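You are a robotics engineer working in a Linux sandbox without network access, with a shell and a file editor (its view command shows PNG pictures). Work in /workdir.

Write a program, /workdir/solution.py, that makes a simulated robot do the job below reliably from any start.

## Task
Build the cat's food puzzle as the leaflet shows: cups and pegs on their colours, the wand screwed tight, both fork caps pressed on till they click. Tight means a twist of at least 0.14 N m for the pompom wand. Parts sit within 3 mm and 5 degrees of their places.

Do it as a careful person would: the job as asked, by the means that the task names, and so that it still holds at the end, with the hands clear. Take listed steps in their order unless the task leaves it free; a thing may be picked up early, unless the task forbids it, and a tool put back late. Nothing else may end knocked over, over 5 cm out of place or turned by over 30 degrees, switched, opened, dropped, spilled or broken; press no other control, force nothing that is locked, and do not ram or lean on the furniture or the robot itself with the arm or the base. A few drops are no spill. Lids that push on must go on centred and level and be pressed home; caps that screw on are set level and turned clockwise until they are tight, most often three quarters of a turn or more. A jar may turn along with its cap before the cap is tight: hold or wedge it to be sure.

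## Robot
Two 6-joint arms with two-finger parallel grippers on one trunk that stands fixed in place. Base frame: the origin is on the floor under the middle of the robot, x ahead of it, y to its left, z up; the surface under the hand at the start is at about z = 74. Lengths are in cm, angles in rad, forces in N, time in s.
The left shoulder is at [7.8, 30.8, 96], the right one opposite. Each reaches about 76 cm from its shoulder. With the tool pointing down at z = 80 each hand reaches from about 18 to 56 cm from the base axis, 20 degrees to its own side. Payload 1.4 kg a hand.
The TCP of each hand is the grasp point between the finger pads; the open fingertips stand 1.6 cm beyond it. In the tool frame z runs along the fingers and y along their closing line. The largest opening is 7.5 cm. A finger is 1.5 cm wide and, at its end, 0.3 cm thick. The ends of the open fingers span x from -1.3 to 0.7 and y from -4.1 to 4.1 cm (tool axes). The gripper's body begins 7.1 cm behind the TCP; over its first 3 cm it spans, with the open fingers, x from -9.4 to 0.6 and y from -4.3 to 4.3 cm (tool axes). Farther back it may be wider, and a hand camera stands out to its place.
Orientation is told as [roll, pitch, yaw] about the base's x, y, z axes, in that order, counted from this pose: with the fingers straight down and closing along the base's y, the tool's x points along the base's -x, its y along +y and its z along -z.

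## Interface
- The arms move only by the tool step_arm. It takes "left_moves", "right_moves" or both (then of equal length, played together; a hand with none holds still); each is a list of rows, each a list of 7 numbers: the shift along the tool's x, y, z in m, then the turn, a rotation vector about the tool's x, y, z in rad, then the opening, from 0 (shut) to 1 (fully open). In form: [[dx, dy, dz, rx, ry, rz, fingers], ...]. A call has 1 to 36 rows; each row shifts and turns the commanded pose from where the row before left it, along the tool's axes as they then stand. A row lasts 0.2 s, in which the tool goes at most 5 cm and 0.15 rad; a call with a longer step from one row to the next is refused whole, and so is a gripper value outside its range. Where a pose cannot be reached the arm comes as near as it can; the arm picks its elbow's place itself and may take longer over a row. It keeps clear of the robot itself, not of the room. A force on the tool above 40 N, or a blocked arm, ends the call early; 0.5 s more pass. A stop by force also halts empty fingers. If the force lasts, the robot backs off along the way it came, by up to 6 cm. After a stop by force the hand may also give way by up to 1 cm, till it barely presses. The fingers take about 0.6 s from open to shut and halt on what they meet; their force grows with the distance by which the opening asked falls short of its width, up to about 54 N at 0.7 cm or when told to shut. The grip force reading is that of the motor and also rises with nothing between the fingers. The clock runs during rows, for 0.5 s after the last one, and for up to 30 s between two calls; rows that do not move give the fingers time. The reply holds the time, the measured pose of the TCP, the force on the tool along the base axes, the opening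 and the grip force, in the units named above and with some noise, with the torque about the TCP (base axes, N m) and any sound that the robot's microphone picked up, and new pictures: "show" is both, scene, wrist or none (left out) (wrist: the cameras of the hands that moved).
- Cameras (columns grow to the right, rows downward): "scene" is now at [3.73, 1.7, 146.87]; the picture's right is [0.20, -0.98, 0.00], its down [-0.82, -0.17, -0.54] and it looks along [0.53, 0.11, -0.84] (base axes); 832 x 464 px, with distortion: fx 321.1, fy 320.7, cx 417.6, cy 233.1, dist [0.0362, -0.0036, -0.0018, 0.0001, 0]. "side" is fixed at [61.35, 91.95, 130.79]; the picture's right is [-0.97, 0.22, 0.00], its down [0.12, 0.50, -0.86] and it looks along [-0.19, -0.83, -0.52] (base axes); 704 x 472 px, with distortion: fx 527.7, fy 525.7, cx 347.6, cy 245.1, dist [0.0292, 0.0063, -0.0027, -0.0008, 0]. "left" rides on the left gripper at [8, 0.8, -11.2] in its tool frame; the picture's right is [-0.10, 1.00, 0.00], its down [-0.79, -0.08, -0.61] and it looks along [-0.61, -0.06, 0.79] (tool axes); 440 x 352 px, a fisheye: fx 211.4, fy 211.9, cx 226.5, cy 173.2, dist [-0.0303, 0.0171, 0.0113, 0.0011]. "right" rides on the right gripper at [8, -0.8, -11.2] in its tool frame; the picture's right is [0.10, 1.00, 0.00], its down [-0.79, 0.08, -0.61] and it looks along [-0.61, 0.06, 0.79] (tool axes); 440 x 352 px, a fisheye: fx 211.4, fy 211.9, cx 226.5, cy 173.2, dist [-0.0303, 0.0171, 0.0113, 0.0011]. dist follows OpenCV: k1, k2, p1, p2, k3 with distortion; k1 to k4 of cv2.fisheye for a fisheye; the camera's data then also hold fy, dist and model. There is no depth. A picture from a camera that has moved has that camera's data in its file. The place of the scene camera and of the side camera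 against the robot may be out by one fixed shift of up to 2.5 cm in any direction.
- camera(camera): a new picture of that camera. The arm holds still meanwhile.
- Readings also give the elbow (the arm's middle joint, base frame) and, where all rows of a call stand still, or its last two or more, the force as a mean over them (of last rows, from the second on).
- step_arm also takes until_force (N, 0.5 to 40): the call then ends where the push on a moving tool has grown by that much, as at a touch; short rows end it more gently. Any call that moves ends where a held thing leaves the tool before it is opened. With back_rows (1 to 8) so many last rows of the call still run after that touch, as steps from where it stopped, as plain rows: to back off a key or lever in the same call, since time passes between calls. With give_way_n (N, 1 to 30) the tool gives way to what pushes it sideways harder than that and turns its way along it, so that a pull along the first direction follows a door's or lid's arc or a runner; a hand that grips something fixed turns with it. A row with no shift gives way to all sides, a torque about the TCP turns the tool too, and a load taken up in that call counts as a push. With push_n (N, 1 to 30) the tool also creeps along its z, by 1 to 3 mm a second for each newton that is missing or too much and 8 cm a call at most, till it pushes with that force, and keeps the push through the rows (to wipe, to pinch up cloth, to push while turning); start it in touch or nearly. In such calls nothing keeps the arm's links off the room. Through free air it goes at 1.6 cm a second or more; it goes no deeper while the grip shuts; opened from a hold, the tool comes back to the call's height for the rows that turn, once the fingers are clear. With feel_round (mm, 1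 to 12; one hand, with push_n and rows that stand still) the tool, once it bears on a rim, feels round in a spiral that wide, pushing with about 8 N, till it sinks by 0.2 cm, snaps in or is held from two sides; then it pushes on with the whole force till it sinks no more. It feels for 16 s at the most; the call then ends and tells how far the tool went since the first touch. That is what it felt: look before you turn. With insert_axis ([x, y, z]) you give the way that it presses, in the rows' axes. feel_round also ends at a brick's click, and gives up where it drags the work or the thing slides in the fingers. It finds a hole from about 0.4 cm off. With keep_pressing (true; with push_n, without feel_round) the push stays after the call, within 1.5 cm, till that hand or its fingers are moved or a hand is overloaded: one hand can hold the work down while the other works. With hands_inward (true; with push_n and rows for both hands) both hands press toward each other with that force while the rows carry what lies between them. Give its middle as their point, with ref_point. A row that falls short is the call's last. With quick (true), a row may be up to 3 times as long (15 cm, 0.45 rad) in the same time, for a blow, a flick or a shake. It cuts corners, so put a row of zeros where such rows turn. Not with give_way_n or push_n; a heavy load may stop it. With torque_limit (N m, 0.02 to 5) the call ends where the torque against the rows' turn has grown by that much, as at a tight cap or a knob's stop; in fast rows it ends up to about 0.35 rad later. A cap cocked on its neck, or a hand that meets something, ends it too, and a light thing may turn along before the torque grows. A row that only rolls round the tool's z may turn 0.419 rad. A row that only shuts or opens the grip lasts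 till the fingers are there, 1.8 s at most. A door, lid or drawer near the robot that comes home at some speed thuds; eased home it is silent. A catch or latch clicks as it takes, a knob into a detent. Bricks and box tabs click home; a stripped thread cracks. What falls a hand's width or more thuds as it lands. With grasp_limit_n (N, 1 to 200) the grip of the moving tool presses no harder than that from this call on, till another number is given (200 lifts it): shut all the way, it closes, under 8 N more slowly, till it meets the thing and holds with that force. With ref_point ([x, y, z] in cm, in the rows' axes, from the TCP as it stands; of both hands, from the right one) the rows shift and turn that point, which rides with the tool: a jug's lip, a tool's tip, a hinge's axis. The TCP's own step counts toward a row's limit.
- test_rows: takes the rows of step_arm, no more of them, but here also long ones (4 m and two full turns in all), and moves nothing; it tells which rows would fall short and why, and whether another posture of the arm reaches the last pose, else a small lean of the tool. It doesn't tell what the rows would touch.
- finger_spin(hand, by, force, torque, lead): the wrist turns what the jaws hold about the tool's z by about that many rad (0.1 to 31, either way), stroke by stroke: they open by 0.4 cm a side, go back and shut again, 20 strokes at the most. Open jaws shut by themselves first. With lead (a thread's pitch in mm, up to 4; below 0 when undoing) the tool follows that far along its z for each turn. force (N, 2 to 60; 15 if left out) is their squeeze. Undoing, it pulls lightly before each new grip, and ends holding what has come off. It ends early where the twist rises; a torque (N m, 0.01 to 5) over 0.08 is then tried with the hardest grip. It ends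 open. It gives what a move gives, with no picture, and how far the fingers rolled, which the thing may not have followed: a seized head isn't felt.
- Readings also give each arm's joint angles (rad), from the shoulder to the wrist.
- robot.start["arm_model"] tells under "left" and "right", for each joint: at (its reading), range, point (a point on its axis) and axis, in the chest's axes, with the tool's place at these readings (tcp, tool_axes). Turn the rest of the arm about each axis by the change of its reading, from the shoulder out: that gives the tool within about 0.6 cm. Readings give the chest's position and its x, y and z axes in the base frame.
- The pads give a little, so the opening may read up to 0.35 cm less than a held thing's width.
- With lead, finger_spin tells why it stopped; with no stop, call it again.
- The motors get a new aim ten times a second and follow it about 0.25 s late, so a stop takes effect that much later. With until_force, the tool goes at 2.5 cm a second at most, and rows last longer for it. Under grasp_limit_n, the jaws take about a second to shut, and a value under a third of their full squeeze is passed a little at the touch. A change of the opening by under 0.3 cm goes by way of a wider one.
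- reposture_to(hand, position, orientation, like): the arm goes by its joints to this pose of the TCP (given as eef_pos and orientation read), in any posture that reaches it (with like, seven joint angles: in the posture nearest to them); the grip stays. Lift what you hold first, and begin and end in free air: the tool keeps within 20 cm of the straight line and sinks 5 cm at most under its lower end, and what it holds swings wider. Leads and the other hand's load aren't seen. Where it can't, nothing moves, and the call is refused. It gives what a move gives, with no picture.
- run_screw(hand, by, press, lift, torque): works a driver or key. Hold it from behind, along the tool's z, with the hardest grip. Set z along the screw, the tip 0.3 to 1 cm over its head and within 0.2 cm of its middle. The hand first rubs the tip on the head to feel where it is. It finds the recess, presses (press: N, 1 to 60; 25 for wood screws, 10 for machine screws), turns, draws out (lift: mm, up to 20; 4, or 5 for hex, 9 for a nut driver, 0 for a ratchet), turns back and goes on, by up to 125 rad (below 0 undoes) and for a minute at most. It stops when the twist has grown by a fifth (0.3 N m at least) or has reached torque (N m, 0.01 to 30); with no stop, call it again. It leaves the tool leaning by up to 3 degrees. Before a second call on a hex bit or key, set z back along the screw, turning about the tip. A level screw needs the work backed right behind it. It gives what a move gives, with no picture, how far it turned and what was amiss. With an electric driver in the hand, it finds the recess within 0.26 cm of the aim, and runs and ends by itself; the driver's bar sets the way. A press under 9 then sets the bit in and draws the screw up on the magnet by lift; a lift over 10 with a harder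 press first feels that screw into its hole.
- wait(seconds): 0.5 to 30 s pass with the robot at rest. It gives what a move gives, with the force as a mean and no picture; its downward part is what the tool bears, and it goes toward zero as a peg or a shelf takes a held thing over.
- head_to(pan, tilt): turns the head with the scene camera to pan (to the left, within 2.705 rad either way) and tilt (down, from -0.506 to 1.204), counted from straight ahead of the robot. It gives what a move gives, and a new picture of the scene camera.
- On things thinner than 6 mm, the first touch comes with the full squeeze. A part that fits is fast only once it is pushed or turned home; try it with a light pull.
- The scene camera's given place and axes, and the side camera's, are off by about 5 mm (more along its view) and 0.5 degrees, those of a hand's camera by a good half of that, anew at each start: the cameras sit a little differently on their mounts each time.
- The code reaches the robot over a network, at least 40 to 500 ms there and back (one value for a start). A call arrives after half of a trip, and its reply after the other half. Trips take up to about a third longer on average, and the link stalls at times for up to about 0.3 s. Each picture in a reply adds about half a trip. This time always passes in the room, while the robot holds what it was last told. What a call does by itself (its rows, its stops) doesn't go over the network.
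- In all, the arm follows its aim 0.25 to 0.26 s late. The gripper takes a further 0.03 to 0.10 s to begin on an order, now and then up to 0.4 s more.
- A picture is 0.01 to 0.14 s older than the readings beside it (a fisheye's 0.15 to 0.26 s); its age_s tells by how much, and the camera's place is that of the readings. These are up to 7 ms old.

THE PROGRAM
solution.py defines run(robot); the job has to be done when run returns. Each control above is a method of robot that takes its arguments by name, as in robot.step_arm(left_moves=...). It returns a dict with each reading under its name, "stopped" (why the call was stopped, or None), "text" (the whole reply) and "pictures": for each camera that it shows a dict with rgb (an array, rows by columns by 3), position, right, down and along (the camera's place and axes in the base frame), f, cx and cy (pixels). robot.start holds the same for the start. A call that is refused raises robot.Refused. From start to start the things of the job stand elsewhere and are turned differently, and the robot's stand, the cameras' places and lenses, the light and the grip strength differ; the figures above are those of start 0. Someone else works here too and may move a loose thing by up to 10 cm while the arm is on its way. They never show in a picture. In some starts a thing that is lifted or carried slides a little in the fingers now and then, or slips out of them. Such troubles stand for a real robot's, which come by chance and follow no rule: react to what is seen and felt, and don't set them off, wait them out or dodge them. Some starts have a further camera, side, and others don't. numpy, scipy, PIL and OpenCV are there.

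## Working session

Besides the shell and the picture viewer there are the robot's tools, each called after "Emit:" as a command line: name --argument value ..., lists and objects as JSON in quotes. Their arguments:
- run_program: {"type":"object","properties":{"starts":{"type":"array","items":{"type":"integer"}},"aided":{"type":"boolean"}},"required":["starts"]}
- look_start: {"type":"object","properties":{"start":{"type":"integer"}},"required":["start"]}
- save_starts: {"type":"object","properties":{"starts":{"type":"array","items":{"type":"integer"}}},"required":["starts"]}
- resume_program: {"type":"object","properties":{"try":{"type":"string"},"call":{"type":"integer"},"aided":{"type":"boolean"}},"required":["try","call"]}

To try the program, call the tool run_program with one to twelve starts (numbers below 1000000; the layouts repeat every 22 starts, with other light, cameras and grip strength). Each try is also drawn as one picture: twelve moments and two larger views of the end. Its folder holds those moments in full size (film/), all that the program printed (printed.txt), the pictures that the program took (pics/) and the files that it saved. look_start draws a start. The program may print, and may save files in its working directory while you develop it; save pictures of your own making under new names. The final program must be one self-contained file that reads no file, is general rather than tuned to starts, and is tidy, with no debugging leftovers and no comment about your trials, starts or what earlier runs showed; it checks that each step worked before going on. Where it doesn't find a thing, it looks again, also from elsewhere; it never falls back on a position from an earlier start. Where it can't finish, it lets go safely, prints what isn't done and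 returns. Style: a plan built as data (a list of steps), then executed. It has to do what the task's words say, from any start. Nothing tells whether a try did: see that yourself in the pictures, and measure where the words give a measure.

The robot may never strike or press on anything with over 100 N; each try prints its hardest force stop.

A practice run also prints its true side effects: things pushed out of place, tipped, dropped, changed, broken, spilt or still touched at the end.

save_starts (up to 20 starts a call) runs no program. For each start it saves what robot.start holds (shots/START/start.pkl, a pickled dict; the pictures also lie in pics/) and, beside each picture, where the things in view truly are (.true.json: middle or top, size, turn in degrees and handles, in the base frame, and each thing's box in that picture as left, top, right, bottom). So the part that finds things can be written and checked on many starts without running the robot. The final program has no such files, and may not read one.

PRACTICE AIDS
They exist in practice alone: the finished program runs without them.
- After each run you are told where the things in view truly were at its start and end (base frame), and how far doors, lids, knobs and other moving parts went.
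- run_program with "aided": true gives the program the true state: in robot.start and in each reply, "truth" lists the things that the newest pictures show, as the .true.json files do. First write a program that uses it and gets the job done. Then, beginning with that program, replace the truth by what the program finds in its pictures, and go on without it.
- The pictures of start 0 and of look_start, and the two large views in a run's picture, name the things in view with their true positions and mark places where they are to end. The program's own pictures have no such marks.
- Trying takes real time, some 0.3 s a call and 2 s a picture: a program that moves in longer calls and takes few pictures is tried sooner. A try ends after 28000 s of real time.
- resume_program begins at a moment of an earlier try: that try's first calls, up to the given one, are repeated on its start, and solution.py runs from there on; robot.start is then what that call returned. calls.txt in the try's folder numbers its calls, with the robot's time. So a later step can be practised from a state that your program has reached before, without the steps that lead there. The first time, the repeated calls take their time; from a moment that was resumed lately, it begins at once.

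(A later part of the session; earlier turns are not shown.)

```bash
cd /workdir; sed -n 331,589p src/f_plan.py
```

```text
    givers = meeting_poses(side)
    takers = givers @ inv(hold.G) @ tool
    spare = np.min([room(other, takers @ at(0, 0, -back), world.errors(other)[:6]) for back in (0, 6)], 0)
    apart = np.linalg.norm(((givers - takers) @ (-4.4, 0, -24, 1))[:, :2], axis=1)
    costs = 3 * np.exp(-spare / 3) + 0.04 * (givers[:, 2, 3] - 87) + 3 * np.exp(-(apart - 14) / 5)
    for i in np.argsort(np.where(spare > 1.5, costs, np.inf))[:min(12, np.sum(spare > 1.5))]:
        giver = np.r_[placed(hand_balls(side, round(hold.width + 1.5, 1)), givers[i]), arm_balls(side, givers[i])]
        taker = np.r_[placed(hand_balls(other, round(width, 1)), takers[i]), arm_balls(other, takers[i])]
        limbs = [whole_arm(s, T, width)[-2:] for s, T in ((other, takers[i]), (side, givers[i]))]
        if clearance(np.r_[giver, taker], things, 3.5) > 3 and min(clearance(giver, limbs[0]), clearance(taker, limbs[1])) > 0.5:
            return costs[i], givers[i] @ inv(hold.G)
    return np.inf, None


def best_meeting(world, part, side, holds, seats):
    """The cheapest hand-over from a hand with one of the holds, each a cost and a grasp, on the way to one of the seats.

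    Returns the cost, the hold's grasp and the meeting."""
    other, grasps, things, best = OTHER[side], GRASPS[part.kind], world.obstacles(without=[part]), (np.inf, None, None)
    takes = [(cost + seat.cost, grasps[g], seat) for seat in seats
             for cost, g, _ in itertools.islice(Choice(world, other, part.kind, seat, grasps, things).ranked([g.cost for g in grasps]), 14)]
    takes = {grasp: (cost, grasp, seat) for cost, grasp, seat in sorted(takes, key=lambda entry: -entry[0])}.values()
    for (first, hold), (second, grasp, seat) in sorted(itertools.product(holds, takes), key=lambda pair: pair[0][0] + pair[1][0]):
        if first + second + 0.8 > best[0]:
            break
        width = grasp.width + grasp.play + 0.6
        giver = whole_hand(hold.G, hold.width, 0.0)
        leaving = [t for back in (0, 2.5) for t in whole_hand(hold.G @ at(0, 0, -back), hold.width + 1.2, 0.0)]
        for turn in symmetries(part.kind, np.eye(4))[::3 if part.kind in ROUND else 1]:
            tool = turn @ grasp.G
            gap = clearance(placed(hand_balls(other, round(grasp.width, 1)), tool), leaving, 1.2, -np.inf)
            if gap > 0.25:
                coming = np.vstack([placed(hand_balls(other, round(width, 1)), tool @ at(0, 0, -back)) for back in (0, 2.5, 5)])
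                gap = min(gap, clearance(coming, giver, 1.2, -np.inf))
            if gap > 0.25 and first + second + 3 * math.exp(-gap / 0.4) < best[0]:
                cost, T = place_to_meet(world, part, side, hold, tool, width)
                best = min(best, (first + second + 3 * math.exp(-gap / 0.4) + cost, hold, Meeting(T, grasp, turn, seat)), key=lambda entry: entry[0])
    return best


@dataclass
class Leg:
    """One carry: the hand, its grasp, the turn of the part's frame that the grasp refers to, where the part goes and whether it changes hands.

    Without a seat, the part is just laid on a free part of the table. With a grasp of no width, it is raked nearer."""
    side: str
    grasp: Grasp
    turn: np.ndarray
    seat: Seat
    handed: bool = False


def grasps_of(part):
    return GRASPS[part.kind] + ([] if upright(part.T) else RESCUES[part.kind])


def route_by_hand_over(world, part, goal, shunned):
    """The cheapest way to bring a part to its seat, or else to a resting place, with a change of hands: its cost and its leg."""
    grasps, things, holds, best = grasps_of(part), world.obstacles(without=[part]), {}, (np.inf, [])
    for side in SIDE:
        choice = Choice(world, side, part.kind, Seat(part.T), grasps, things)
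        ways = itertools.islice(choice.ranked([g.cost + 2 * shunned.count((side, g)) for g in grasps]), 14)
        holds[side] = {grasps[g]: (cost, inv(part.T) @ choice.variants[s]) for cost, g, s in ways}
    for fee, seats in ((4.0, lambda: [goal]), (7.0, lambda: [] if upright(part.T) else resting_places(world, part)[:24])):
        for side in SIDE:
            if holds[side] and fee + 2 < best[0]:
                cost, grasp, meeting = best_meeting(world, part, side, [(c, g) for g, (c, _) in holds[side].items()], seats())
                if fee + cost < best[0]:
                    best = (fee + cost, [Leg(side, grasp, holds[side][grasp][1], meeting.seat, True)])
    return best


def route(world, part, goal, shunned=(), carries=(1, 2, 3)):
    """The cheapest way to bring a part to its seat in so many carries: its cost and its legs."""
    grasps, things = grasps_of(part), world.obstacles(without=[part])
    seats, choices = [Seat(part.T), goal], []
    penalty = np.array([[g.cost + 2 * shunned.count((side, g)) for g in grasps] for side in SIDE]).ravel()
    best = (np.inf, [])
    for count in carries:
        if best[0] < 3.0 * count - 1:
            break
        if count > 1 and len(seats) == 2:
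            seats += resting_places(world, part)
        choices += [[Choice(world, side, part.kind, seat, grasps, things) for side in SIDE] for seat in seats[len(choices):]]
        table = np.array([np.concatenate([c.bounds() for c in pair]) for pair in choices])
        stay = np.array([np.inf, np.inf] + [seat.cost for seat in seats[2:]])
        while True:
            first, last = (table + table[0] + penalty).min(1) + stay, (table + table[1] + penalty).min(1) + stay
            if count == 1:
                stops = []
            elif count == 2:
                stops = [np.argmin(first + last - np.where(np.isinf(stay), 0, stay))]
            else:
                a, b = np.argsort(first)[:30], np.argsort(last)[:30]
                middle = (table[a, None] + table[b] + penalty).min(2)
                i, j = np.unravel_index((first[a, None] + last[b] + middle).argmin(), middle.shape)
                stops = [a[i], b[j]]
            path, total, legs, before = [0, *stops, 1], stay[stops].sum(), [], table.copy()
            for start, end in zip(path, path[1:]):
                costs = before[start] + before[end] + penalty
                total += costs.min()
                hand, g = divmod(costs.argmin(), len(grasps))
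                for node in (end, start):
                    variant = choices[node][hand].variant(g)
                    table[node, costs.argmin()] = choices[node][hand].bounds()[g]
                legs.append(Leg(list(SIDE)[hand], grasps[g], inv(seats[start].T) @ variant, seats[end]))
            if total >= best[0]:
                break
            if np.array_equal(table, before):
                best = (total, legs)
                break
    return best


@functools.cache
def filling(kind):
    """Points that fill a part, those of them that lie along its core, and the directions in which it lies flat between the pads."""
    solids, corners = SHAPES[kind].solids, SHAPES[kind].corners
    points = np.random.default_rng(0).uniform(corners.min(0), corners.max(0), (20000, 3))
    depths = -np.array([solid.distance(points) for solid in solids])
    core = (depths > np.maximum(0.22, 0.72 * depths.max(1, keepdims=True))).any(0)
    flats = np.array([turn[:3, :3] @ g.across for turn in symmetries(kind, np.eye(4)) for g in GRASPS[kind] + RESCUES[kind]])
    return points[depths.max(0) > 0][:1500], points[core], np.unique(flats.round(3), axis=0)


def makeshift_route(world, part, goal, shunned):
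    """Any grasp, however askew, with which a part can be taken to where it is easier to get at: its cost and its leg."""
    things, (points, core, flats) = world.obstacles(without=[part]), filling(part.kind)
    dice, best, n = np.random.default_rng(len(shunned)), (np.inf, []), 30000
    for side in SIDE:
        aside, lean, roll, x, z = dice.uniform((-1, -0.4, -1, -0.5, 0.1), (1, 1.25, 1, 0.1, 1.2), (n, 5)).T
        yaw = math.atan2(*(part.middle - arm_base(side))[1::-1]) + 2 * aside**3
        tools, held = np.tile(np.eye(4), (n, 1, 1)), apply(part.T, core[dice.integers(len(core), size=n)])
        tools[:, :3, :3] = Rotation.from_euler("ZYZ", np.c_[yaw, -lean, 2 * roll**3]).as_matrix() @ DOWN
        tools[:, :3, 3] = held - x[:, None] * tools[:, :3, 0] - z[:, None] * tools[:, :3, 2]
        spare = np.min([room(side, at(0, 0, lift) @ tools, world.errors(side)[:6]) for lift in (0, 4.5)], 0)
        along = abs(tools[:, :3, 1] @ part.T[:3, :3] @ flats.T)
        skew, slant = np.arccos(np.clip(along.max(1), 0, 1)), abs(tools[:, 2, 1])
        costs = (skew / (35 * DEG)) ** 2 + 0.3 * np.linalg.norm(held - part.middle, axis=1) + 2 * np.exp(-abs(spare) / 0.5) + z**2 + slant
        order = np.argsort(costs)[((spare > 0.1) & (skew < 60 * DEG) & (slant < 0.7))[np.argsort(costs)]]
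        hand = hand_balls(side, 2.5)
        order = order[least_gaps(np.r_[hand[:10], hand[10::50], hand[-8:]], tools[order], things) > -0.1]
        for i in order[:500]:
            if costs[i] > best[0]:
                break
            local = apply(inv(tools[i]) @ part.T, points)
            between_pads = local[(local[:, 2] < TIP + 0.3) & (local[:, 0] < 0.9) & (local[:, 0] > 0.85 * local[:, 2] - 2.2), 1]
            width, tool = round(np.ptp(between_pads) + 0.1, 1), tools[i] @ at(0, (between_pads.max() + between_pads.min()) / 2, 0)
            hand = np.vstack([placed(hand_balls(side, round(width + 1.0, 1)), tool), arm_balls(side, tool)])
            gap = clearance(np.vstack([hand + (*h * way_out(tool), 0) for h in (0, 1.5, 3.5, 6)]), things + [part], 1.0)
            if gap > 0.08 and width < OPEN - 1.0:
                grasp = Grasp(inv(part.T) @ tool, width, 1.0, across=flats[along[i].argmax()], slack=width)
                best = min(best, (costs[i] + 3 * math.exp(-gap / 0.3), [Leg(side, grasp, np.eye(4), goal if upright(part.T) else None)]), key=lambda entry: entry[0])
    return 12.0 + best[0], best[1]


def raking(tool):
    """The shift by which a hand at this pose rakes a part toward itself."""
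    return -7.0 * unit(tool[:3, 2] * (1, 1, 0))


def raking_route(world, part, goal, shunned):
    """How to lay the backs of the shut fingers on the far edge of a part, to draw it nearer over the table: the cost and the leg."""
    things, points, best = world.obstacles(without=[part]), apply(part.T, filling(part.kind)[0]), (np.inf, [])
    side = min(SIDE, key=lambda s: norm(part.middle - arm_base(s)))
    hand, reach = hand_balls(side, 0.0), part.middle - arm_base(side)
    for aside, tilt, roll in itertools.product((0, -10, 10, -30, 30), (30, 40, 48, 54, 60, 66), (-90, -70, 70, 90)):
        yaw = math.atan2(reach[1], reach[0]) + aside * DEG
        R, local = tool_axes(yaw, tilt * DEG) @ rz(roll * DEG), (points - part.middle) @ rz(yaw)
        tip = part.middle + (local[abs(local[:, 1]) < 0.7, 0].max() + 0.7) * rz(yaw)[:, 0]
        tools = np.array([pose(R, np.r_[tip[:2], z] - TIP * R[:, 2]) for z in np.arange(points[:, 2].max() + 1.5, TABLE, -0.1)])
        tool = tools[np.argmax(least_gaps(hand[hand[:, 2] > -3], tools, [part], 0) < 0)]
        spare = min(room(side, T, world.errors(side)[:6]) for T in (tool, raised(tool, 4), shifted(tool, raking(tool))))
        way = [np.r_[t * raking(tool), 0] for t in np.linspace(0, 1, 5)]
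        gap = clearance(np.vstack([np.r_[placed(hand, tool), arm_balls(side, tool)] + d for d in way]), things)
        free = clearance(np.vstack([np.c_[points[::20], np.zeros(len(points[::20]))] + d for d in way[1:]]), things, floor=0)
        if spare > 0.5 and gap > 0.2 and free > 0:
            cost = tilt / 60 + 2 * math.exp(-spare) + math.exp(-gap / 0.3) + math.exp(-free)
            best = min(best, (cost, [Leg(side, Grasp(inv(part.T) @ tool, 0.0, 0.0), np.eye(4), None)]), key=lambda entry: entry[0])
    fee = 11.0 if norm(reach[:2]) > 60 and not (part.kind in SLENDER and upright(part.T)) else 18.0
    return fee + best[0] + 2 * sum(not grasp.width for _, grasp in shunned), best[1]


# ----------------------------------------------------------------------------- where the board should lie

BOARD_GYRATION = 10.5
PINCHES = [at(u, -9.6, BOARD_TOP + 0.15) for u, _ in CUP_WELLS.values()] + [at(u, -6.6, BOARD_TOP + 0.15, math.pi / 2) for u in (-9.2, -3.2)]
PINCH_GRASPS = fan(0, (0, 0, 0), 1.8, 1.8, tilts=(0, 10, 20, 30, 38, 44))


def dragged(T, point, shift, steps=8):
    """The poses that a sliding board goes through when one of its points is pulled straight by shift."""
    way = [T]
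    for _ in range(steps):
        lever, d = way[-1][:3, :3] @ point * (1, 1, 0), np.r_[shift / steps, 0]
        turn = np.cross(lever, d) / (BOARD_GYRATION**2 + lever @ lever)
        way.append(shifted(turned(way[-1], turn, apply(way[-1], point)), d))
    return way


def in_the_way(world, way):
    """What the board would meet on sliding through these poses."""
    def meets(thing):
        corners = apply(thing.T, np.concatenate([s.points[::3] for s in thing.shape.solids]))
        corners = corners[corners[:, 2] < TABLE + BOARD_TOP]
        gaps = [np.max(abs(apply(inv(T), corners)[:, :2]) - (16, 10.5), 1) for T in way]
        return np.any(np.array(gaps) < np.minimum(gaps[0] - 0.15, np.linspace(0.8, 1.8, len(way))[:, None]))

    return [t for t in world.obstacles(without=[world.board]) if t is not TRUNK and t.carrier is not world.board and meets(t)]


def way_aside(world, part, shunned):
    """The leg that takes a loose part to a resting place well away from the board; nothing if there is no easy one."""
    board, options = world.board, [(7.0, None)]
    for seat in resting_places(world, part):
        apart = board.shape.distance(apply(inv(board.T), [seat.T[:3, 3]]))[0]
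        if seat.carrier is world.holder or apart > 9 and abs((seat.T - board.T)[1, 3]) > 22:
            cost, legs = route(world, part, seat, shunned, (1,))
            options += [(cost + seat.cost / 2, leg) for leg in legs]
    return min(options, key=lambda entry: entry[0])[1]


def best_drag(world, jobs, shunned):
    """How to drag the board so that the jobs, each a part's kind with its alternative seats, get easier.

    Returns the hand, the tool's pose in the board's frame and the board's way, or nothing if it had best stay. Loose parts may be in that way."""
    board, things, rows = world.board, [world.board, TRUNK] + [part for part in world.parts if part.fitted], []
    for kind, seats in jobs:
        grasps, sources = GRASPS[kind], [Seat(p.T) for p in world.parts if p.kind == kind and p.T is not None and not p.fitted]
        fetch = np.full((len(SIDE), len(grasps)), 99.0)
        for source in sources:
            fetch = np.minimum(fetch, [Choice(world, side, kind, source, grasps, [TRUNK]).bounds() for side in SIDE])
        extra = np.minimum(fetch - fetch.min(), 4.0 if kind in ("fence", "wand") else 1.0)
        rows.append([(Choice(world, side, kind, seat, grasps, things), e + [g.cost for g in grasps]) for side, e in zip(SIDE, extra) for seat in seats])
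        things = things + [Thing(kind, SHAPES[kind], "wood", seats[0].T)]

    def burdens(T):
        move = T @ inv(board.T)
        return np.array([min(15, *(choice.best(extra, choice.strains(move, 9.0))[0] for choice, extra in row)) for row in rows]) ** 1.3

    def hold(pinch, way):
        seat = Seat(pinch, board, via=[inv(board.T @ pinch) @ T @ pinch for T in way[2::2]])
        near = world.obstacles(without=[board, *in_the_way(world, way)])
        choices = [Choice(world, side, "board", seat, PINCH_GRASPS, near) for side in SIDE]
        (cost, g, s), choice = min(((c.best(), c) for c in choices), key=lambda entry: entry[0][0])
        return (choice.side, inv(board.T) @ choice.tools[g, s]) if cost < 3.5 else None

    present, loose, options = burdens(board.T), [part for part in world.parts if part.carrier is None], []
    for pinch in (p for p in PINCHES if present.max() > 3.8 and hold(p, [board.T])):
        for length, direction in itertools.product((2, 4, 7, 10, 13), circle(1, 12)):
            way = dragged(board.T, pinch[:3, 3], length * direction)
            moved, blockers = between(board.T, way[-1]), in_the_way(world, way)
            fee = 2.5 + 0.3 * norm(moved[3:]) + 0.05 * abs(moved[2]) / DEG + 6 * len(blockers)
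            if apply(way[-1], board.shape.corners)[:, 0].min() > 20 and set(blockers) <= set(loose) and fee < np.maximum(present - 1.5, 0).sum():
                options.append((burdens(way[-1]).sum() + fee - present.sum(), pinch, way))
    movable = functools.cache(lambda part: way_aside(world, part, shunned))
    for loss, pinch, way in sorted(options, key=lambda entry: entry[0]):
        if loss < 0 and (grip := hold(pinch, way)) and all(map(movable, in_the_way(world, way))):
            return *grip, way
```

```bash
cd /workdir; cat src/b_shapes.py
```

```text
# ----------------------------------------------------------------------------- shapes

TABLE = 74.0
GRAZING = 0.09  # a face seen more flatly than this mirrors what lies behind it
COLOURS = {
    "table": (150, 151, 156), "wood": (225, 197, 148), "edge": (150, 115, 70), "hole": (75, 48, 22), "dark": (88, 62, 48),
    "pit": (22, 14, 10), "fork": (195, 148, 88), "fork top": (228, 195, 135), "black": (36, 36, 40), "white": (232, 232, 232), "steel": (175, 185, 200),
    "pink": (190, 112, 145), "purple": (100, 60, 132), "teal": (35, 105, 105), "orange": (215, 115, 35),
    "green": (68, 124, 70), "red": (175, 35, 28), "yellow": (190, 150, 35), "blue": (28, 70, 140),
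    "red ring": (215, 75, 60), "yellow ring": (230, 208, 80), "blue ring": (68, 115, 175),
    "orange ring": (230, 152, 75), "green ring": (88, 148, 80), "robot": (52, 52, 54), "paper": (232, 228, 218), "hollow": (0, 0, 0),
}


class Solid:
    """A convex piece: the planes of its faces, and points along its edges with the two faces that meet there."""

    def __init__(self, corners, colour=None, ball=False, spacing=0.2):
        self.corners, self.colour, self.ball = np.asarray(corners, float), colour, ball
        hull = ConvexHull(self.corners)
        self.planes, face = np.unique(np.round(hull.equations, 5) + 0.0, axis=0, return_inverse=True)
        face = face.ravel()
        self.middle = (self.corners.min(0) + self.corners.max(0)) / 2
        self.radius = np.linalg.norm(self.corners - self.middle, axis=1).max()
        points, tangents, faces = [], [], []
        for i, (simplex, neighbours) in enumerate(zip(hull.simplices, hull.neighbors)):
            for k, j in enumerate(neighbours):
                if j > i and self.planes[face[i], :3] @ self.planes[face[j], :3] < 0.9999:
                    a, b = self.corners[np.delete(simplex, k)]
                    n = max(1, round(norm(b - a) / spacing))
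                    points.append(a + (b - a) * (np.arange(n)[:, None] + 0.5) / n)
                    tangents += [unit(b - a)] * n
                    faces += [(face[i], face[j])] * n
        self.points, self.tangents, self.faces = np.concatenate(points), np.array(tangents), np.array(faces)

    def silhouette(self, eye, creases):
        if self.ball:
            d = eye - self.middle
            u = unit(np.cross(d, [0.3, 0.5, 0.8]))
            ring = circle(1, 48) @ [u, np.cross(unit(d), u)]
            lean = min(self.radius / norm(d), 0.9)
            return self.middle + self.radius * (ring * math.sqrt(1 - lean**2) + unit(d) * lean), np.cross(unit(d), ring), ring
        front = (self.planes[:, :3] @ eye + self.planes[:, 3])[self.faces] > GRAZING * np.linalg.norm(self.points - eye, axis=1)[:, None]
        rim = front.any(1) if creases else front[:, 0] != front[:, 1]
        return self.points[rim], self.tangents[rim], self.planes[self.faces[rim], :3].sum(1)

    def distance(self, points):
        return (points @ self.planes[:, :3].T + self.planes[:, 3]).max(-1)


def circle(r, n=32):
    a = np.arange(n) * 2 * math.pi / n
    return r * np.c_[np.cos(a), np.sin(a)]


def box(x, y, z, colour=None, spacing=0.2):
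    """A box; each side is given by its two ends or by half its length."""
    return Solid(list(itertools.product(*[s if np.ndim(s) else (-s, s) for s in (x, y, z)])), colour, spacing=spacing)


def lathe(profile, colour=None, n=32, T=np.eye(4)):
    return Solid(apply(T, [(*p, z) for r, z in profile for p in circle(r, n)]), colour)


def slab(profile, half, colour=None):
    return Solid([(x, y, z) for y, z in profile for x in (-half, half)], colour)


def ball(r, z, colour):
    corners = [(*p, z + r * math.sin(a)) for a in np.linspace(-1.4, 1.4, 9) for p in circle(r * math.cos(a), 12)]
    return Solid(corners, colour, ball=True)


def border(corners, z, inside, outside):
    """Points along a level, anticlockwise outline, each with its tangent, its normal and the colour on either side."""
    rows = []
    for a, b in zip(corners, np.roll(corners, -1, 0)):
        n, t = max(1, round(norm(b - a) / 0.3)), unit(b - a)
        rows += [(*(a + (b - a) * (i + 0.5) / n), z, *t, 0, t[1], -t[0], 0, *COLOURS[inside], *COLOURS[outside]) for i in range(n)]
    return rows


def disc(x, y, r):
    n = max(12, round(r * 24))
    return circle(r / math.cos(math.pi / n), n) + (x, y)


def oblong(x, y, dx, dy):
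    return np.array([(x - dx, y - dy), (x + dx, y - dy), (x + dx, y + dy), (x - dx, y + dy)])


class Shape:
    """Convex solids that make up a thing, and patches on top of the first: each an outline, its colour and the one round it, if it is sharp."""

    def __init__(self, solids, patches=()):
        self.solids, self.patches, self.top = solids, patches, solids[0].corners[:, 2].max()
        self.markings = np.reshape([row for p in patches if p[2] for row in border(p[0], self.top, *p[1:])], (-1, 15))
        self.paint = np.zeros((640, 640, 3), np.uint8) if patches else None
        for corners, colour, _ in patches:
            cv2.fillConvexPoly(self.paint, np.int32(np.round(20 * corners + 320)), COLOURS[colour])
        self.corners = np.concatenate([s.corners for s in solids])
        self.middle = (self.corners.min(0) + self.corners.max(0)) / 2
        self.radius = np.linalg.norm(self.corners - self.middle, axis=1).max()

    def edges(self, eye, creases=False):
        parts = [np.c_[np.hstack(rim), np.zeros((len(rim[0]), 3))] for rim in (s.silhouette(eye, creases) for s in self.solids)]
        m = self.markings[self.markings[:, 2] < eye[2]]
        rows = np.concatenate(parts + [np.c_[m[:, :9], tone(m[:, 9:12]) - tone(m[:, 12:])]])
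        return rows[:, :3], rows[:, 3:6], rows[:, 6:9], rows[:, 9:]

    def painted(self, points, colours):
        """The colours of points on the thing, with the patches laid over."""
        x, y = np.int32(np.clip(np.round(20 * points[:, :2] + 320), 0, 639)).T
        paint = self.paint[y, x]
        return np.where((paint.any(1) & (abs(points[:, 2] - self.top) < 0.01))[:, None], paint, colours)

    def distance(self, points):
        return np.min([s.distance(points) for s in self.solids], 0)


@dataclass(eq=False)
class Thing:
    """Something in the room. A vague thing only hides and hinders: its shape is a rough one.

    A thing with a carrier (the board or the holder) stands at the pose local on it and moves with it.
    A hand gives it a berth of so many cm more than other things."""
    kind: str
    shape: Shape
    colour: str
    T: np.ndarray = None
    vague: bool = False
    berth: float = 0.0
    carrier: object = None
    local: np.ndarray = None
    fitted: object = None

    @property
    def middle(self):
        return apply(self.T, self.shape.middle)

    def put(self, T, carrier=None):
        self.T, self.carrier, self.local = T, carrier, None if carrier is None else inv(carrier.T) @ T


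BOARD_TOP, SUNK, HOLDER_TOP = 2.4, 1.2, 1.6
STUD = (1.6, 0.2)
FORK_SLOTS = [(-13.6, 5.0), (-2.6, 5.0)]
FENCE_SLOTS = [(6.6, -4.8), (10.2, -4.8), (13.8, -4.8)]
PEG_HOLES = {"green": [(7.0, 3.6), (11.4, 3.6)], "orange": [(4.8, 8.0), (9.2, 8.0), (13.6, 8.0)]}
CUP_WELLS = {"red": (-12.2, -6.6), "yellow": (-6.2, -6.6), "blue": (-0.2, -6.6)}
HOLDER_PLACES = {
    "fence": [at(u, -5, 0.4) for u in (-9.5, -5.5, -1.5)],
    "fork": [at(u, -5, 0.4) for u in (3.5, 8.5)],
    "tall peg": [at(u, v, 0.4) for u, v in ((-9.5, 3.5), (-0.3, 3.5), (-7.2, 8), (-4.9, 3.5), (-2.6, 8))],
    "wand": [at(7, 4.4, 0.4)],
}


def board_shape():
    patches = [patch for colour, p in CUP_WELLS.items() for patch in ((disc(*p, 2.8), colour + " ring", "wood"), (disc(*p, 2.15), "edge", None))]
    patches += [(oblong(*p, 0.51, 1.81), "hole", "wood") for p in FORK_SLOTS] + [(oblong(*p, 0.32, 4.22), "hole", "wood") for p in FENCE_SLOTS]
    for colour, holes in PEG_HOLES.items():
        for p in holes:
            patches += [(disc(*p, 1.2), colour + " ring", "wood"), (disc(*p, 0.46), "hole", "wood")]
    return Shape([box(16, 10.5, (0, BOARD_TOP), spacing=0.5)], patches)


def peg_shape(height):
    return Shape([lathe([(0.37, 0), (0.46, 0.15), (0.46, 1.25)], n=24), lathe([(0.78, 1.25), (0.78, height - 0.26), (0.54, height)])])


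def finger_shape(s):
    cuts = [(1.4, -0.42, 0.25), (0.8, -1.0, 0.41), (-0.5, -2.06, 0.56), (-2.5, -3.1, 1.23), (-4.4, -5.8, 2.08)]
    rings = [[(x, s * y, z) for x in (back, 0.6) for y in (0, thick)] for z, back, thick in cuts]
    return Shape([Solid(a + b) for a, b in zip(rings, rings[1:])])


LEVEL_AXIS = pose(ry(math.pi / 2) @ rz(math.pi / 6))
SHAPES = {
    "board": board_shape(),
    "holder": Shape([box(12, 10.5, (0, HOLDER_TOP), spacing=0.4)],
                    [(disc(*T[:2, 3], 0.5), "pit", "dark") for T in HOLDER_PLACES["tall peg"][3:]]),
    "leaflet": Shape([Solid([(x, y, z) for y in (-21, 21) for x, z in ((0, 0), (15, 26), (19, 0))], spacing=0.7)]),
    "wand": Shape([lathe([(1.32, 0), (1.32, 2.35), (1.17, 2.5)], "black"), lathe([(0.41, 2.5), (0.41, 10.3)], n=24), ball(1.36, 11.5, "pink")]),
    "fork": Shape([box(0.5, 1.8, (0, 5.55))]
                  + [slab([(s * 1.8, 5), (s * 1.8, 7.4), (s * 0.67, 7.4), (s * 0.48, 7), (s * 0.48, 5)], 0.5) for s in (-1, 1)]),
    "drum": Shape([lathe([(2.45, -4.2), (2.45, 4.2)], n=6, T=LEVEL_AXIS), lathe([(0.4, -6.25), (0.4, 6.25)], "steel", 16, LEVEL_AXIS)]),
    "cap": Shape([box(0.78, 2.08, (0, 1.5))]),
    "short peg": peg_shape(4.5),
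    "tall peg": peg_shape(6.7),
    "fence": Shape([box(0.3, 4.2, (0, 3.7))]
                   + [slab([(max(y - 1.4, -4.2), 3.7), (min(y + 1.4, 4.2), 3.7), (y, 4.4)], 0.3) for y in (-4.2, -1.4, 1.4, 4.2)]),
    "cup": Shape([lathe([(1.82, 0), (2.02, 0.2), (2.05, 2.92), (1.98, 3.0)], n=48)], [(disc(0, 0, 1.78), "hollow", "black")]),
    "lid": Shape([lathe([(1.56, 0), (1.76, 0.3), (1.76, 0.7)]), lathe([(2.24, 0.7), (2.24, 1.04)], n=48),
                  lathe([(0.7, 1.04), (0.7, 2.2)], n=24), lathe([(0.7, 2.16), (0.9, 2.67), (0.7, 2.91)], n=24)]),
}
FINGERS = {s: finger_shape(s) for s in (-1, 1)}
KNUCKLES = {s: Shape([box((-9.4, 0.7), (0, 3 * s), (-7.1, -4.3), spacing=9)]) for s in (-1, 1)}
PALM = Shape([box((-9.4, 0.7), 4.5, (-9.5, -7), spacing=9), box((-7.3, -1.5), 2.9, (-20, -9), spacing=9)])
WRIST = Shape([box((0, 10.5), 2.2, (-14.2, -10.4), spacing=9), box((-14, 0), 4, (-24, -15.5), spacing=9)])
LIMB = Shape([lathe([(4.5, -3), (4.5, 28)], n=8)])
TRUNK = Thing("trunk", Shape([box((-20, 16.5), 44, (TABLE, 85.6), spacing=9)]
                             + [lathe([(7.6, 85), (7.6, 102)], n=12, T=at(6, 30 * s, 0)) for s in (-1, 1)]), "robot", np.eye(4), True, 1.2)


def gripper(tool, width, vague=True, berth=0.0):
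    """The fingers and the palm, as things that show in the hand's own camera."""
    jaws = [Thing("finger", shapes[s], "robot", tool @ at(0, s * width / 2, 0), vague or shapes is KNUCKLES, berth)
            for shapes in (FINGERS, KNUCKLES) for s in (-1, 1)]
    return jaws + [Thing("palm", PALM, "robot", tool, True, berth)]


def whole_hand(tool, width, berth):
    return gripper(tool, width, berth=berth) + [Thing("wrist", WRIST, "robot", tool, True, 1.7 * berth)]


def whole_arm(side, tool, width, berth=1.5):
    """An arm as things that the other one has to look past and keep clear of."""
    _, elbow, wrist = forward(side, joints(side, tool)[0])
    limbs = [Thing("limb", LIMB, "robot", pose(rot(aligning(UP, end - elbow)), elbow), True, 4.0) for end in (arm_base(side), wrist)]
    return whole_hand(tool, width, berth) + limbs
```

```bash
cd /workdir; cat src/e_find.py; cat src/d_world.py
```

```text
# ----------------------------------------------------------------------------- finding things

ROUND = ("wand", "short peg", "tall peg", "cup", "lid")
CELL = 0.3
AREA = np.stack(np.meshgrid(np.arange(17, 86, CELL), np.arange(-64, 76, CELL), indexing="ij"), -1)
LEVELS = TABLE + np.array([0, HOLDER_TOP, BOARD_TOP])


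def upright(T):
    return T[2, 2] > 0.95


def standing(kind, x, y, yaw=0.0):
    return at(x, y, TABLE - SHAPES[kind].corners[:, 2].min(), yaw)


def blobs(view, colour, radius, height, things):
    """Points at a height over the table where a patch of this colour and about this radius shows that the things don't explain.

    Each comes with its strength, the strongest first."""
    points = np.dstack([AREA, np.full(AREA.shape[:2], TABLE + height)])
    pixels = view.project(points)
    tones = view.sample(pixels, view.tones, cv2.INTER_LINEAR)
    shown = (view.shows(pixels) & ((points - view.eye) @ view.T[:3, 2] > 0))[::2, ::2]
    things, hit, due = [*things, *view.hands, TRUNK], np.full(shown.shape, -1), np.zeros(shown.shape + (3,))
    _, hit[shown], due[shown] = cast(view.eye, unit(points[::2, ::2][shown] - view.eye), things, 0.6)
    bare = shown & (hit < 0) & (abs(AREA[::2, ::2] - (50, 8)) < (26, 52)).all(-1)
    if not bare.any():
        return []
    light, wanted = np.median((tones[::2, ::2] - tone(due))[bare], 0), tone(np.array(COLOURS[colour])) - tone(due)
    blind = ~shown | (np.linalg.norm(wanted, axis=-1) < 0.15) | np.array([t.vague or t.kind == "leaflet" for t in things] + [False])[hit]
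    blind = cv2.dilate(np.uint8(blind), np.ones((3, 3)))
    due, wanted, blind = (cv2.resize(a, tones.shape[1::-1], interpolation=cv2.INTER_NEAREST) for a in (tone(due), wanted, blind))
    seen = tones - light - due
    along = np.sum(seen * unit(wanted), -1)
    like = np.clip(along / (np.linalg.norm(wanted, axis=-1) + 1e-6), 0, 1) * np.clip(along / (np.linalg.norm(seen, axis=-1) + 0.02), 0, 1) ** 6
    like = np.float32(like * (blind == 0))
    stands_out = cv2.GaussianBlur(like, (0, 0), 0.6 * radius / CELL) - cv2.GaussianBlur(like, (0, 0), 1.3 * radius / CELL)
    peaks = (stands_out == cv2.dilate(stands_out, np.ones((9, 9)))) & (stands_out > 0.02)
    return sorted(zip(stands_out[peaks], points[peaks]), key=lambda entry: -entry[0])


def mark_of(part):
    """What a part is spotted by: a colour, the radius of its patch, and the patch's middle on the part."""
    if part.kind == "wand":
        return "pink", 1.4, part.shape.solids[-1].middle
    return part.colour, min(2.6, 0.7 * part.shape.radius), part.shape.middle


def sightings(view, part, things, near=None, within=np.inf):
    """Points on the table, the board or the holder where a part may be, with their strengths. Those near a given point come first."""
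    things, found = [t for t in things if t is not part], []
    for strength, point in blobs(view, *mark_of(part)[:2], 1.2, things)[:25]:
        ray = unit(point - view.eye)
        ground = view.eye + ray * cast(view.eye, ray[None], [t for t in things if t.kind in World.SLOTS])[0][0]
        point = view.on_level(view.project(point), ground[2] + 1.2)
        off = 0.0 if near is None else norm((point - near)[:2])
        if off < within and np.hypot(point[0] - 6, abs(point[1]) - 30) < 84:
            found.append((strength / (1 + off / 25), point))
    return sorted(found, key=lambda entry: -entry[0])


def pivoted(spread, lever):
    """Twists of a pose that turn it about the point which lies by lever behind its origin."""
    return np.r_[spread[:3], spread[3:] + np.cross(spread[:3].T, lever).T]


def best_pose(views, thing, things, guesses, spread, tries=60, keep=3, pivot=np.zeros(3), doubt=3):
    """Tries out guesses of a thing's pose, each within its spread, and fits the likeliest. Returns the best score and pose."""
    probe, rough, fitted = Thing(thing.kind, thing.shape, thing.colour), [], [(0.0, None)]
    things = [t for t in things if t is not thing]
    for guess in guesses:
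        probe.T, about = guess, apply(guess, pivot)
        weights, score = seek([outline(view, probe, things) for view in views], about, spread, tries, 3)
        twist = spread @ weights
        rough.append((score, shifted(turned(guess, twist[:3], about), twist[3:])))
    for _, probe.T in sorted(rough, key=lambda entry: -entry[0])[:keep]:
        fit(views, probe, things, pivoted(spread, -probe.T[:3, :3] @ pivot), (3, 2))
        fitted.append((shown_well(views, probe, things, doubt), probe.T))
    return max(fitted, key=lambda entry: entry[0])


def find_standing(view, part, things, near=None, within=14.0):
    """Looks for a part that stands on the table. Returns the best score and pose."""
    found, height = [(0.0, None)], apply(standing(part.kind, 0, 0), mark_of(part)[2])[2]
    seen = sightings(view, part, things, near, np.inf if near is None else within)
    for point in [point for strength, point in seen if strength > 0.04 and point[2] < TABLE + 1.5][:12 if part.kind in ROUND else 6]:
        place = view.on_level(view.project(point), height)[:2]
        guesses = [standing(part.kind, *place, k * math.pi / 8) for k in range(1 if part.kind in ROUND else 8)]
        found.append(best_pose([view], part, things, guesses, level_freedom(0.22 * part.shape.radius, 0.15), keep=4))
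        if found[-1][0] > 0.65:
            break
    return max(found, key=lambda entry: entry[0])


def tumbles(kind):
    """Ways in which a part may have come to lie."""
    if kind in ROUND:
        leans = [ry(a * DEG) for a in range(0, 181, 30)]
    else:
        ups = [up for up in itertools.product((-1, 0, 1), repeat=3) if up[:2] > (0, 0)]
        leans = [np.eye(3), DOWN] + [rot(aligning(np.array(up), UP)) for up in ups]
    return [rz(yaw * DEG) @ R for R in leans for yaw in range(0, 360 if abs(R[2, 2]) < 0.99 else 1 if kind in ROUND else 180, 30)]


def come_to_rest(part, T, things):
    """A measured pose, made level and set on the ground if it nearly is so, or if nothing is there to prop the part up."""
    if part.kind == "drum":
        T = max((T @ pose(rx(k * 60 * DEG)) for k in range(6)), key=lambda spun: spun[2, 2])
    points = apply(T, np.concatenate([solid.points for solid in part.shape.solids]))
    alone = all(t is part or t.shape.distance(apply(inv(t.T), points)).min() > 0.7 for t in things)
    axis = T[:3, abs(T[2, :3]).argmax()] * np.sign(T[2, abs(T[2, :3]).argmax()])
    if angle(axis, UP) < (28 if alone and (part.kind != "lid" or T[2, 2] > 0.8) else 7) * DEG:
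        T = turned(T, aligning(axis, UP), apply(T, part.shape.middle))
    above = apply(T, part.shape.corners)[:, 2].min() - LEVELS[:1 if alone else 3]
    return raised(T, -above[abs(above).argmin()]) if alone or abs(above).min() < 0.4 or above[0] < 0 else T


def ground_under(point, things):
    """The level of the table, or of the board or the holder, under a point."""
    return TABLE + 50 - cast(np.r_[point[:2], TABLE + 50], -UP[None], [t for t in things if t.kind in World.SLOTS])[0][0]


def find_fallen(views, points, part, things):
    """Looks for a part in any pose, in two pictures that show it at these points. Returns the best score and pose.

    Poses in which it lies flat on the ground are likelier than others, and those deep in the board or the holder can't be."""
    def on_ground(T, floating):
        depth = ground_under(apply(T, part.shape.middle), things) - apply(T, part.shape.corners)[:, 2].min()
        return raised(T, max(0.0, depth) if floating else depth)

    across = [np.eye(3) - np.outer(ray, ray) for ray in (unit(point - view.eye) for view, point in zip(views, points))]
    middle = np.linalg.solve(sum(across) + 0.02 * np.eye(3), sum(A @ view.eye for A, view in zip(across, views)) + 0.02 * points[0])
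    mark, size, found = mark_of(part)[2], 0.15 + 0.1 * part.shape.radius, [(0.0, None)]
    things = [t for t in things if t is not part and norm(t.middle - middle) < t.shape.radius + 14]
    loose = [on_ground(pose(R, middle - R @ mark), True) for R in tumbles(part.kind)]
    shifts = np.r_[[(0, 0)], circle(2.5, 6) if part.kind == "fork" else np.zeros((0, 2))]
    flat = [on_ground(pose(R, np.r_[points[0][:2] + shift, 0] - R @ mark), False) for R in tumbles(part.kind) for shift in shifts
            if abs(R[2]).max() > 0.99]
    for guesses, spread, bonus in ((flat, level_freedom(1.5 * size, 0.15, 0.12), 0.05), (loose, np.diag([0.14] * 3 + [size] * 3), 0.0)):
        score, T = best_pose(views, part, things, guesses, spread, 150, 12, mark, 15)
        if T is not None:
            flips = [T @ turned(np.eye(4), math.pi * axis, part.shape.middle) for axis in np.r_[np.zeros((1, 3)), np.eye(3)[:2]]]
            score, T = max((score, T), best_pose(views, part, things, flips, spread / 2, 600, 3, mark, 15), key=lambda entry: entry[0])
            middle = apply(T, part.shape.middle)
            found.append((score + bonus - 0.3 * np.clip(ground_under(middle, things) - middle[2], 0, 1), T))
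    score, T = max(found, key=lambda entry: entry[0])
    return score, None if T is None else come_to_rest(part, T, things)


HOLLOW = 0.15
MOUTHS = {"cap": np.array([(x, y, 0) for x in np.linspace(-0.5, 0.5, 9) for y in np.linspace(-1.6, 1.6, 9)]),
          "cup": np.array([(*p, 3.0) for r in (0.4, 0.9, 1.3, 1.6, 1.8) for p in circle(r, 16)])}


def hollowness(view, part, T, things):
    """How unevenly a picture is shaded where a part at this pose has its mouth; not a number if that side doesn't show."""
    local = MOUTHS[part.kind]
    points = apply(T, local)
    pixels, sight = view.project(points), points - view.eye
    hindrances = [t for t in things if t is not part] + view.hands
    shown = view.shows(pixels) & (cast(view.eye, unit(sight), hindrances, 0.25)[0] > np.linalg.norm(sight, axis=1) - 0.3)
    if shown.mean() < 0.8 or unit(sight.mean(0)) @ unit(apply(T, part.shape.middle) - points.mean(0)) < 0.38:
        return np.nan
    shade, slope = view.sample(pixels[shown], view.tones, cv2.INTER_LINEAR)[:, 2], np.c_[local[shown, :2], np.ones(shown.sum())]
    return 1.3 * np.std(shade - slope @ np.linalg.lstsq(slope, shade, rcond=None)[0])


def find_mouth(views, part, T, things):
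    """Turns the pose of a hollow part over so that its mouth is on the side where a picture shows it, or else on one that none shows."""
    overturns = [turned(np.eye(4), np.array([0, a * DEG, 0]), part.shape.middle) for a in range(0, 360, 90 if part.kind == "cap" else 180)]
    marks = np.full(len(overturns), np.nan)
    for view in views:
        score, seen = best_pose([view], part, things, [T], np.diag([0.03] * 3 + [0.2] * 3), 300)
        if score > 0.4:
            marks = np.fmax(marks, [hollowness(view, part, seen @ M, things) for M in overturns])
        if np.any(marks > HOLLOW):
            break
    poses = T @ np.array(overturns)
    return poses[np.where(np.isnan(marks), HOLLOW - 0.01 + 0.01 * poses[:, 2, 2], marks).argmax()]


def find_base(view, base, parts):
    """Looks for the board or the holder, with the larger parts that stand on it. Returns the best score and pose."""
    solids = base.shape.solids + [Solid(apply(p.local, p.shape.solids[0].corners), p.colour) for p in parts
                                  if p.carrier is base and p.kind in ("fence", "fork", "drum", "cup")]
    probe, found, view = Thing(base.kind, Shape(solids, base.shape.patches), base.colour), [(0.0, None)], copy.copy(view)
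    places, view.hands = [point[:2] for _, point in blobs(view, base.colour, 9, 2, []) if abs(point[1]) < 60], []
    for place in places[:6]:
        guesses = [at(*place, TABLE, yaw) for yaw in np.arange(0, 2 * math.pi, 12 * DEG)]
        spread = np.c_[level_freedom(2, 0.07)[:, :3], np.r_[0, 0, 0, 1.5 * unit(guesses[0][:3, 3] - view.eye)]]
        score, T = best_pose([view], probe, [], guesses, spread, 150)
        if T is not None:
            guesses = [at(T[0, 3], T[1, 3], TABLE, heading(T) + k * math.pi / 2) for k in range(4)]
            found += [(score, T), best_pose([view], probe, [], guesses, spread * [1, 2, 2, 1], 2000)]
        if max(score for score, _ in found) > 0.65:
            break
    score, T = max(found, key=lambda entry: entry[0])
    return score, None if T is None else at(T[0, 3], T[1, 3], TABLE, heading(T))


def find_leaflet(view, leaflet, things):
    guesses = [at(x, y, TABLE) for x in range(58, 86, 6) for y in range(-24, 41, 8)]
    return best_pose([view], leaflet, things, guesses, level_freedom(3, 0.1), 150)


# ----------------------------------------------------------------------------- what is known


def sagged(q, errors):
    """True joint angles from read ones: each joint has an offset, and four of them give under the arm's weight."""
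    forearm = q[1] + q[2] - math.pi / 2
    hand = math.cos(forearm + q[3]) * math.sin(q[4])
    load = [0, math.sin(q[1]) + 0.8 * math.cos(forearm) + 0.3 * hand, math.cos(forearm) + 0.4 * hand, hand,
            math.sin(forearm + q[3]) * math.cos(q[4]), 0]
    return q + errors[:6] + load * np.r_[0, errors[6:10], 0]


def slopes(function, x):
    """The twists of a pose for a unit change of each of its arguments."""
    here = function(x)
    return np.array([between(here, function(x + 1e-4 * e)) for e in np.eye(len(x))]).T / 1e-4


def level_freedom(shift, turn, lift=0.001):
    return np.diag([0, 0, turn, shift, shift, lift])[:, 2:]


@dataclass
class Finding:
    """An estimate, with the camera's pose, and how many points of an outline bear it out, of those that should show."""
    good: int
    shown: int
    x: np.ndarray
    cov: np.ndarray
    camera: np.ndarray

    @property
    def share(self):
        return self.good / max(self.shown, 1)


class World:
    """The things on the table, and one joint estimate of the errors of arms and cameras and of the places of board and holder."""

    SLOTS = {"left": slice(0, 16), "right": slice(16, 32), "head": slice(32, 38), "board": slice(38, 41), "holder": slice(41, 44)}

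    def __init__(self):
        arm = [0.04] * 6 + [0.015] * 4 + [0.004] * 3 + [0.25] * 3
        self.x = np.zeros(44)
        self.cov = np.diag(np.r_[arm, arm, [0.01] * 3, [1.5] * 3, [0.1, 3, 3] * 2] ** 2)
        self.board, self.holder = Thing("board", SHAPES["board"], "wood"), Thing("holder", SHAPES["holder"], "dark")
        self.leaflet = Thing("leaflet", SHAPES["leaflet"], "paper")
        self.parts, self.last_seen = [], {}

    @property
    def bases(self):
        return [t for t in (self.board, self.holder) if t.T is not None]

    def things(self, without=()):
        return [t for t in (self.board, self.holder, self.leaflet, *self.parts) if t.T is not None and t not in without]

    def obstacles(self, without=()):
        """What a hand must keep clear of. A lost part may still be where it was last, until it has been looked for."""
        return self.things(without) + [ghost for part, ghost in self.last_seen.items() if part.T is None and ghost.vague] + [TRUNK]

    def arrange(self):
        for base in self.bases:
            yaw, x, y = self.x[self.SLOTS[base.kind]]
            base.T = at(x, y, TABLE, yaw)
        for part in self.parts:
            if part.carrier is not None and part.carrier.T is not None:
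                part.T = part.carrier.T @ part.local

    def loosen(self, base, shift, turn, T=None):
        """Allows for the board or the holder having moved by about so much, or to about T."""
        slot = self.SLOTS[base.kind]
        self.cov[slot, slot] += np.diag([turn, shift, shift]) ** 2
        if T is not None:
            self.x[slot], base.T = (heading(T), T[0, 3], T[1, 3]), T
            self.arrange()

    def lose(self, part, T, fell=False):
        """Notes that a part is no longer at the pose T, and has to be looked for."""
        self.last_seen[part], part.fitted = Thing(part.kind, part.shape, part.colour, T, not fell, fitted=part.fitted), None
        part.put(None)

    def errors(self, source, x=None):
        return (self.x if x is None else x)[self.SLOTS[source]]

    def weigh(self, view, camera, wobble, anchors, search=False, slack=0.0):
        """What the edges of the anchors in a picture would make of the estimate. The first anchor may have moved by slack.

        camera gives the picture's pose from the estimate, and wobble is the covariance of what a single picture adds to it."""
        x0, n, things = self.x.copy(), len(self.x), self.things()
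        cov = block_diag(self.cov, wobble)
        if slack:
            cov[(self.SLOTS[anchors[0].kind],) * 2] += np.diag([slack / 16, slack, slack]) ** 2
        moves_camera = np.c_[slopes(camera, x0), np.eye(6)]

        def place(z):
            self.x = x0 + z[:n]
            self.arrange()
            view.T = nudged(camera(self.x), z[n:])
            return z

        def moves(thing):
            """The twist of a thing against the camera, about the camera, for a change of each unknown."""
            twists = -moves_camera
            if thing.kind in self.SLOTS:
                twists[2:5, self.SLOTS[thing.kind]] += np.eye(3)
                twists[3:, self.SLOTS[thing.kind].start] += np.cross(UP, view.eye - thing.T[:3, 3])
            return twists

        z = place(np.zeros(n + 6))
        if search:
            line = outline(view, anchors[0], things)
            M = moves(line.thing)
            spread = np.linalg.cholesky(M @ cov @ M.T)
            z = place(cov @ M.T @ np.linalg.solve(spread.T, seek([line], view.eye, spread)[0]))
        prior = H = np.linalg.inv(cov)
        for reach in (5, 3, 2):
            lines = [match(outline(view, t, things), reach) for t in anchors]
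            for _ in range(3):
                H, g = prior.copy(), prior @ z
                for line in lines:
                    if line.found.sum() > 8:
                        J, w = levers(line, view.eye) @ moves(line.thing), trust(line, reach)
                        H += J.T @ (J * w[:, None])
                        g += J.T @ (w * line.misses())
                z = place(z - np.linalg.solve(H, g))
        finding = Finding(int(lines[0].agreeing().sum()), len(lines[0].points), self.x, np.linalg.inv(H)[:n, :n], view.T)
        place(np.zeros(n + 6))
        return finding

    def adopt(self, view, finding):
        """Takes over a finding if its picture bears it out; returns whether it does."""
        if finding.share > 0.35:
            self.x, self.cov, view.T = finding.x, finding.cov, finding.camera
            self.arrange()
        return finding.share > 0.35
```

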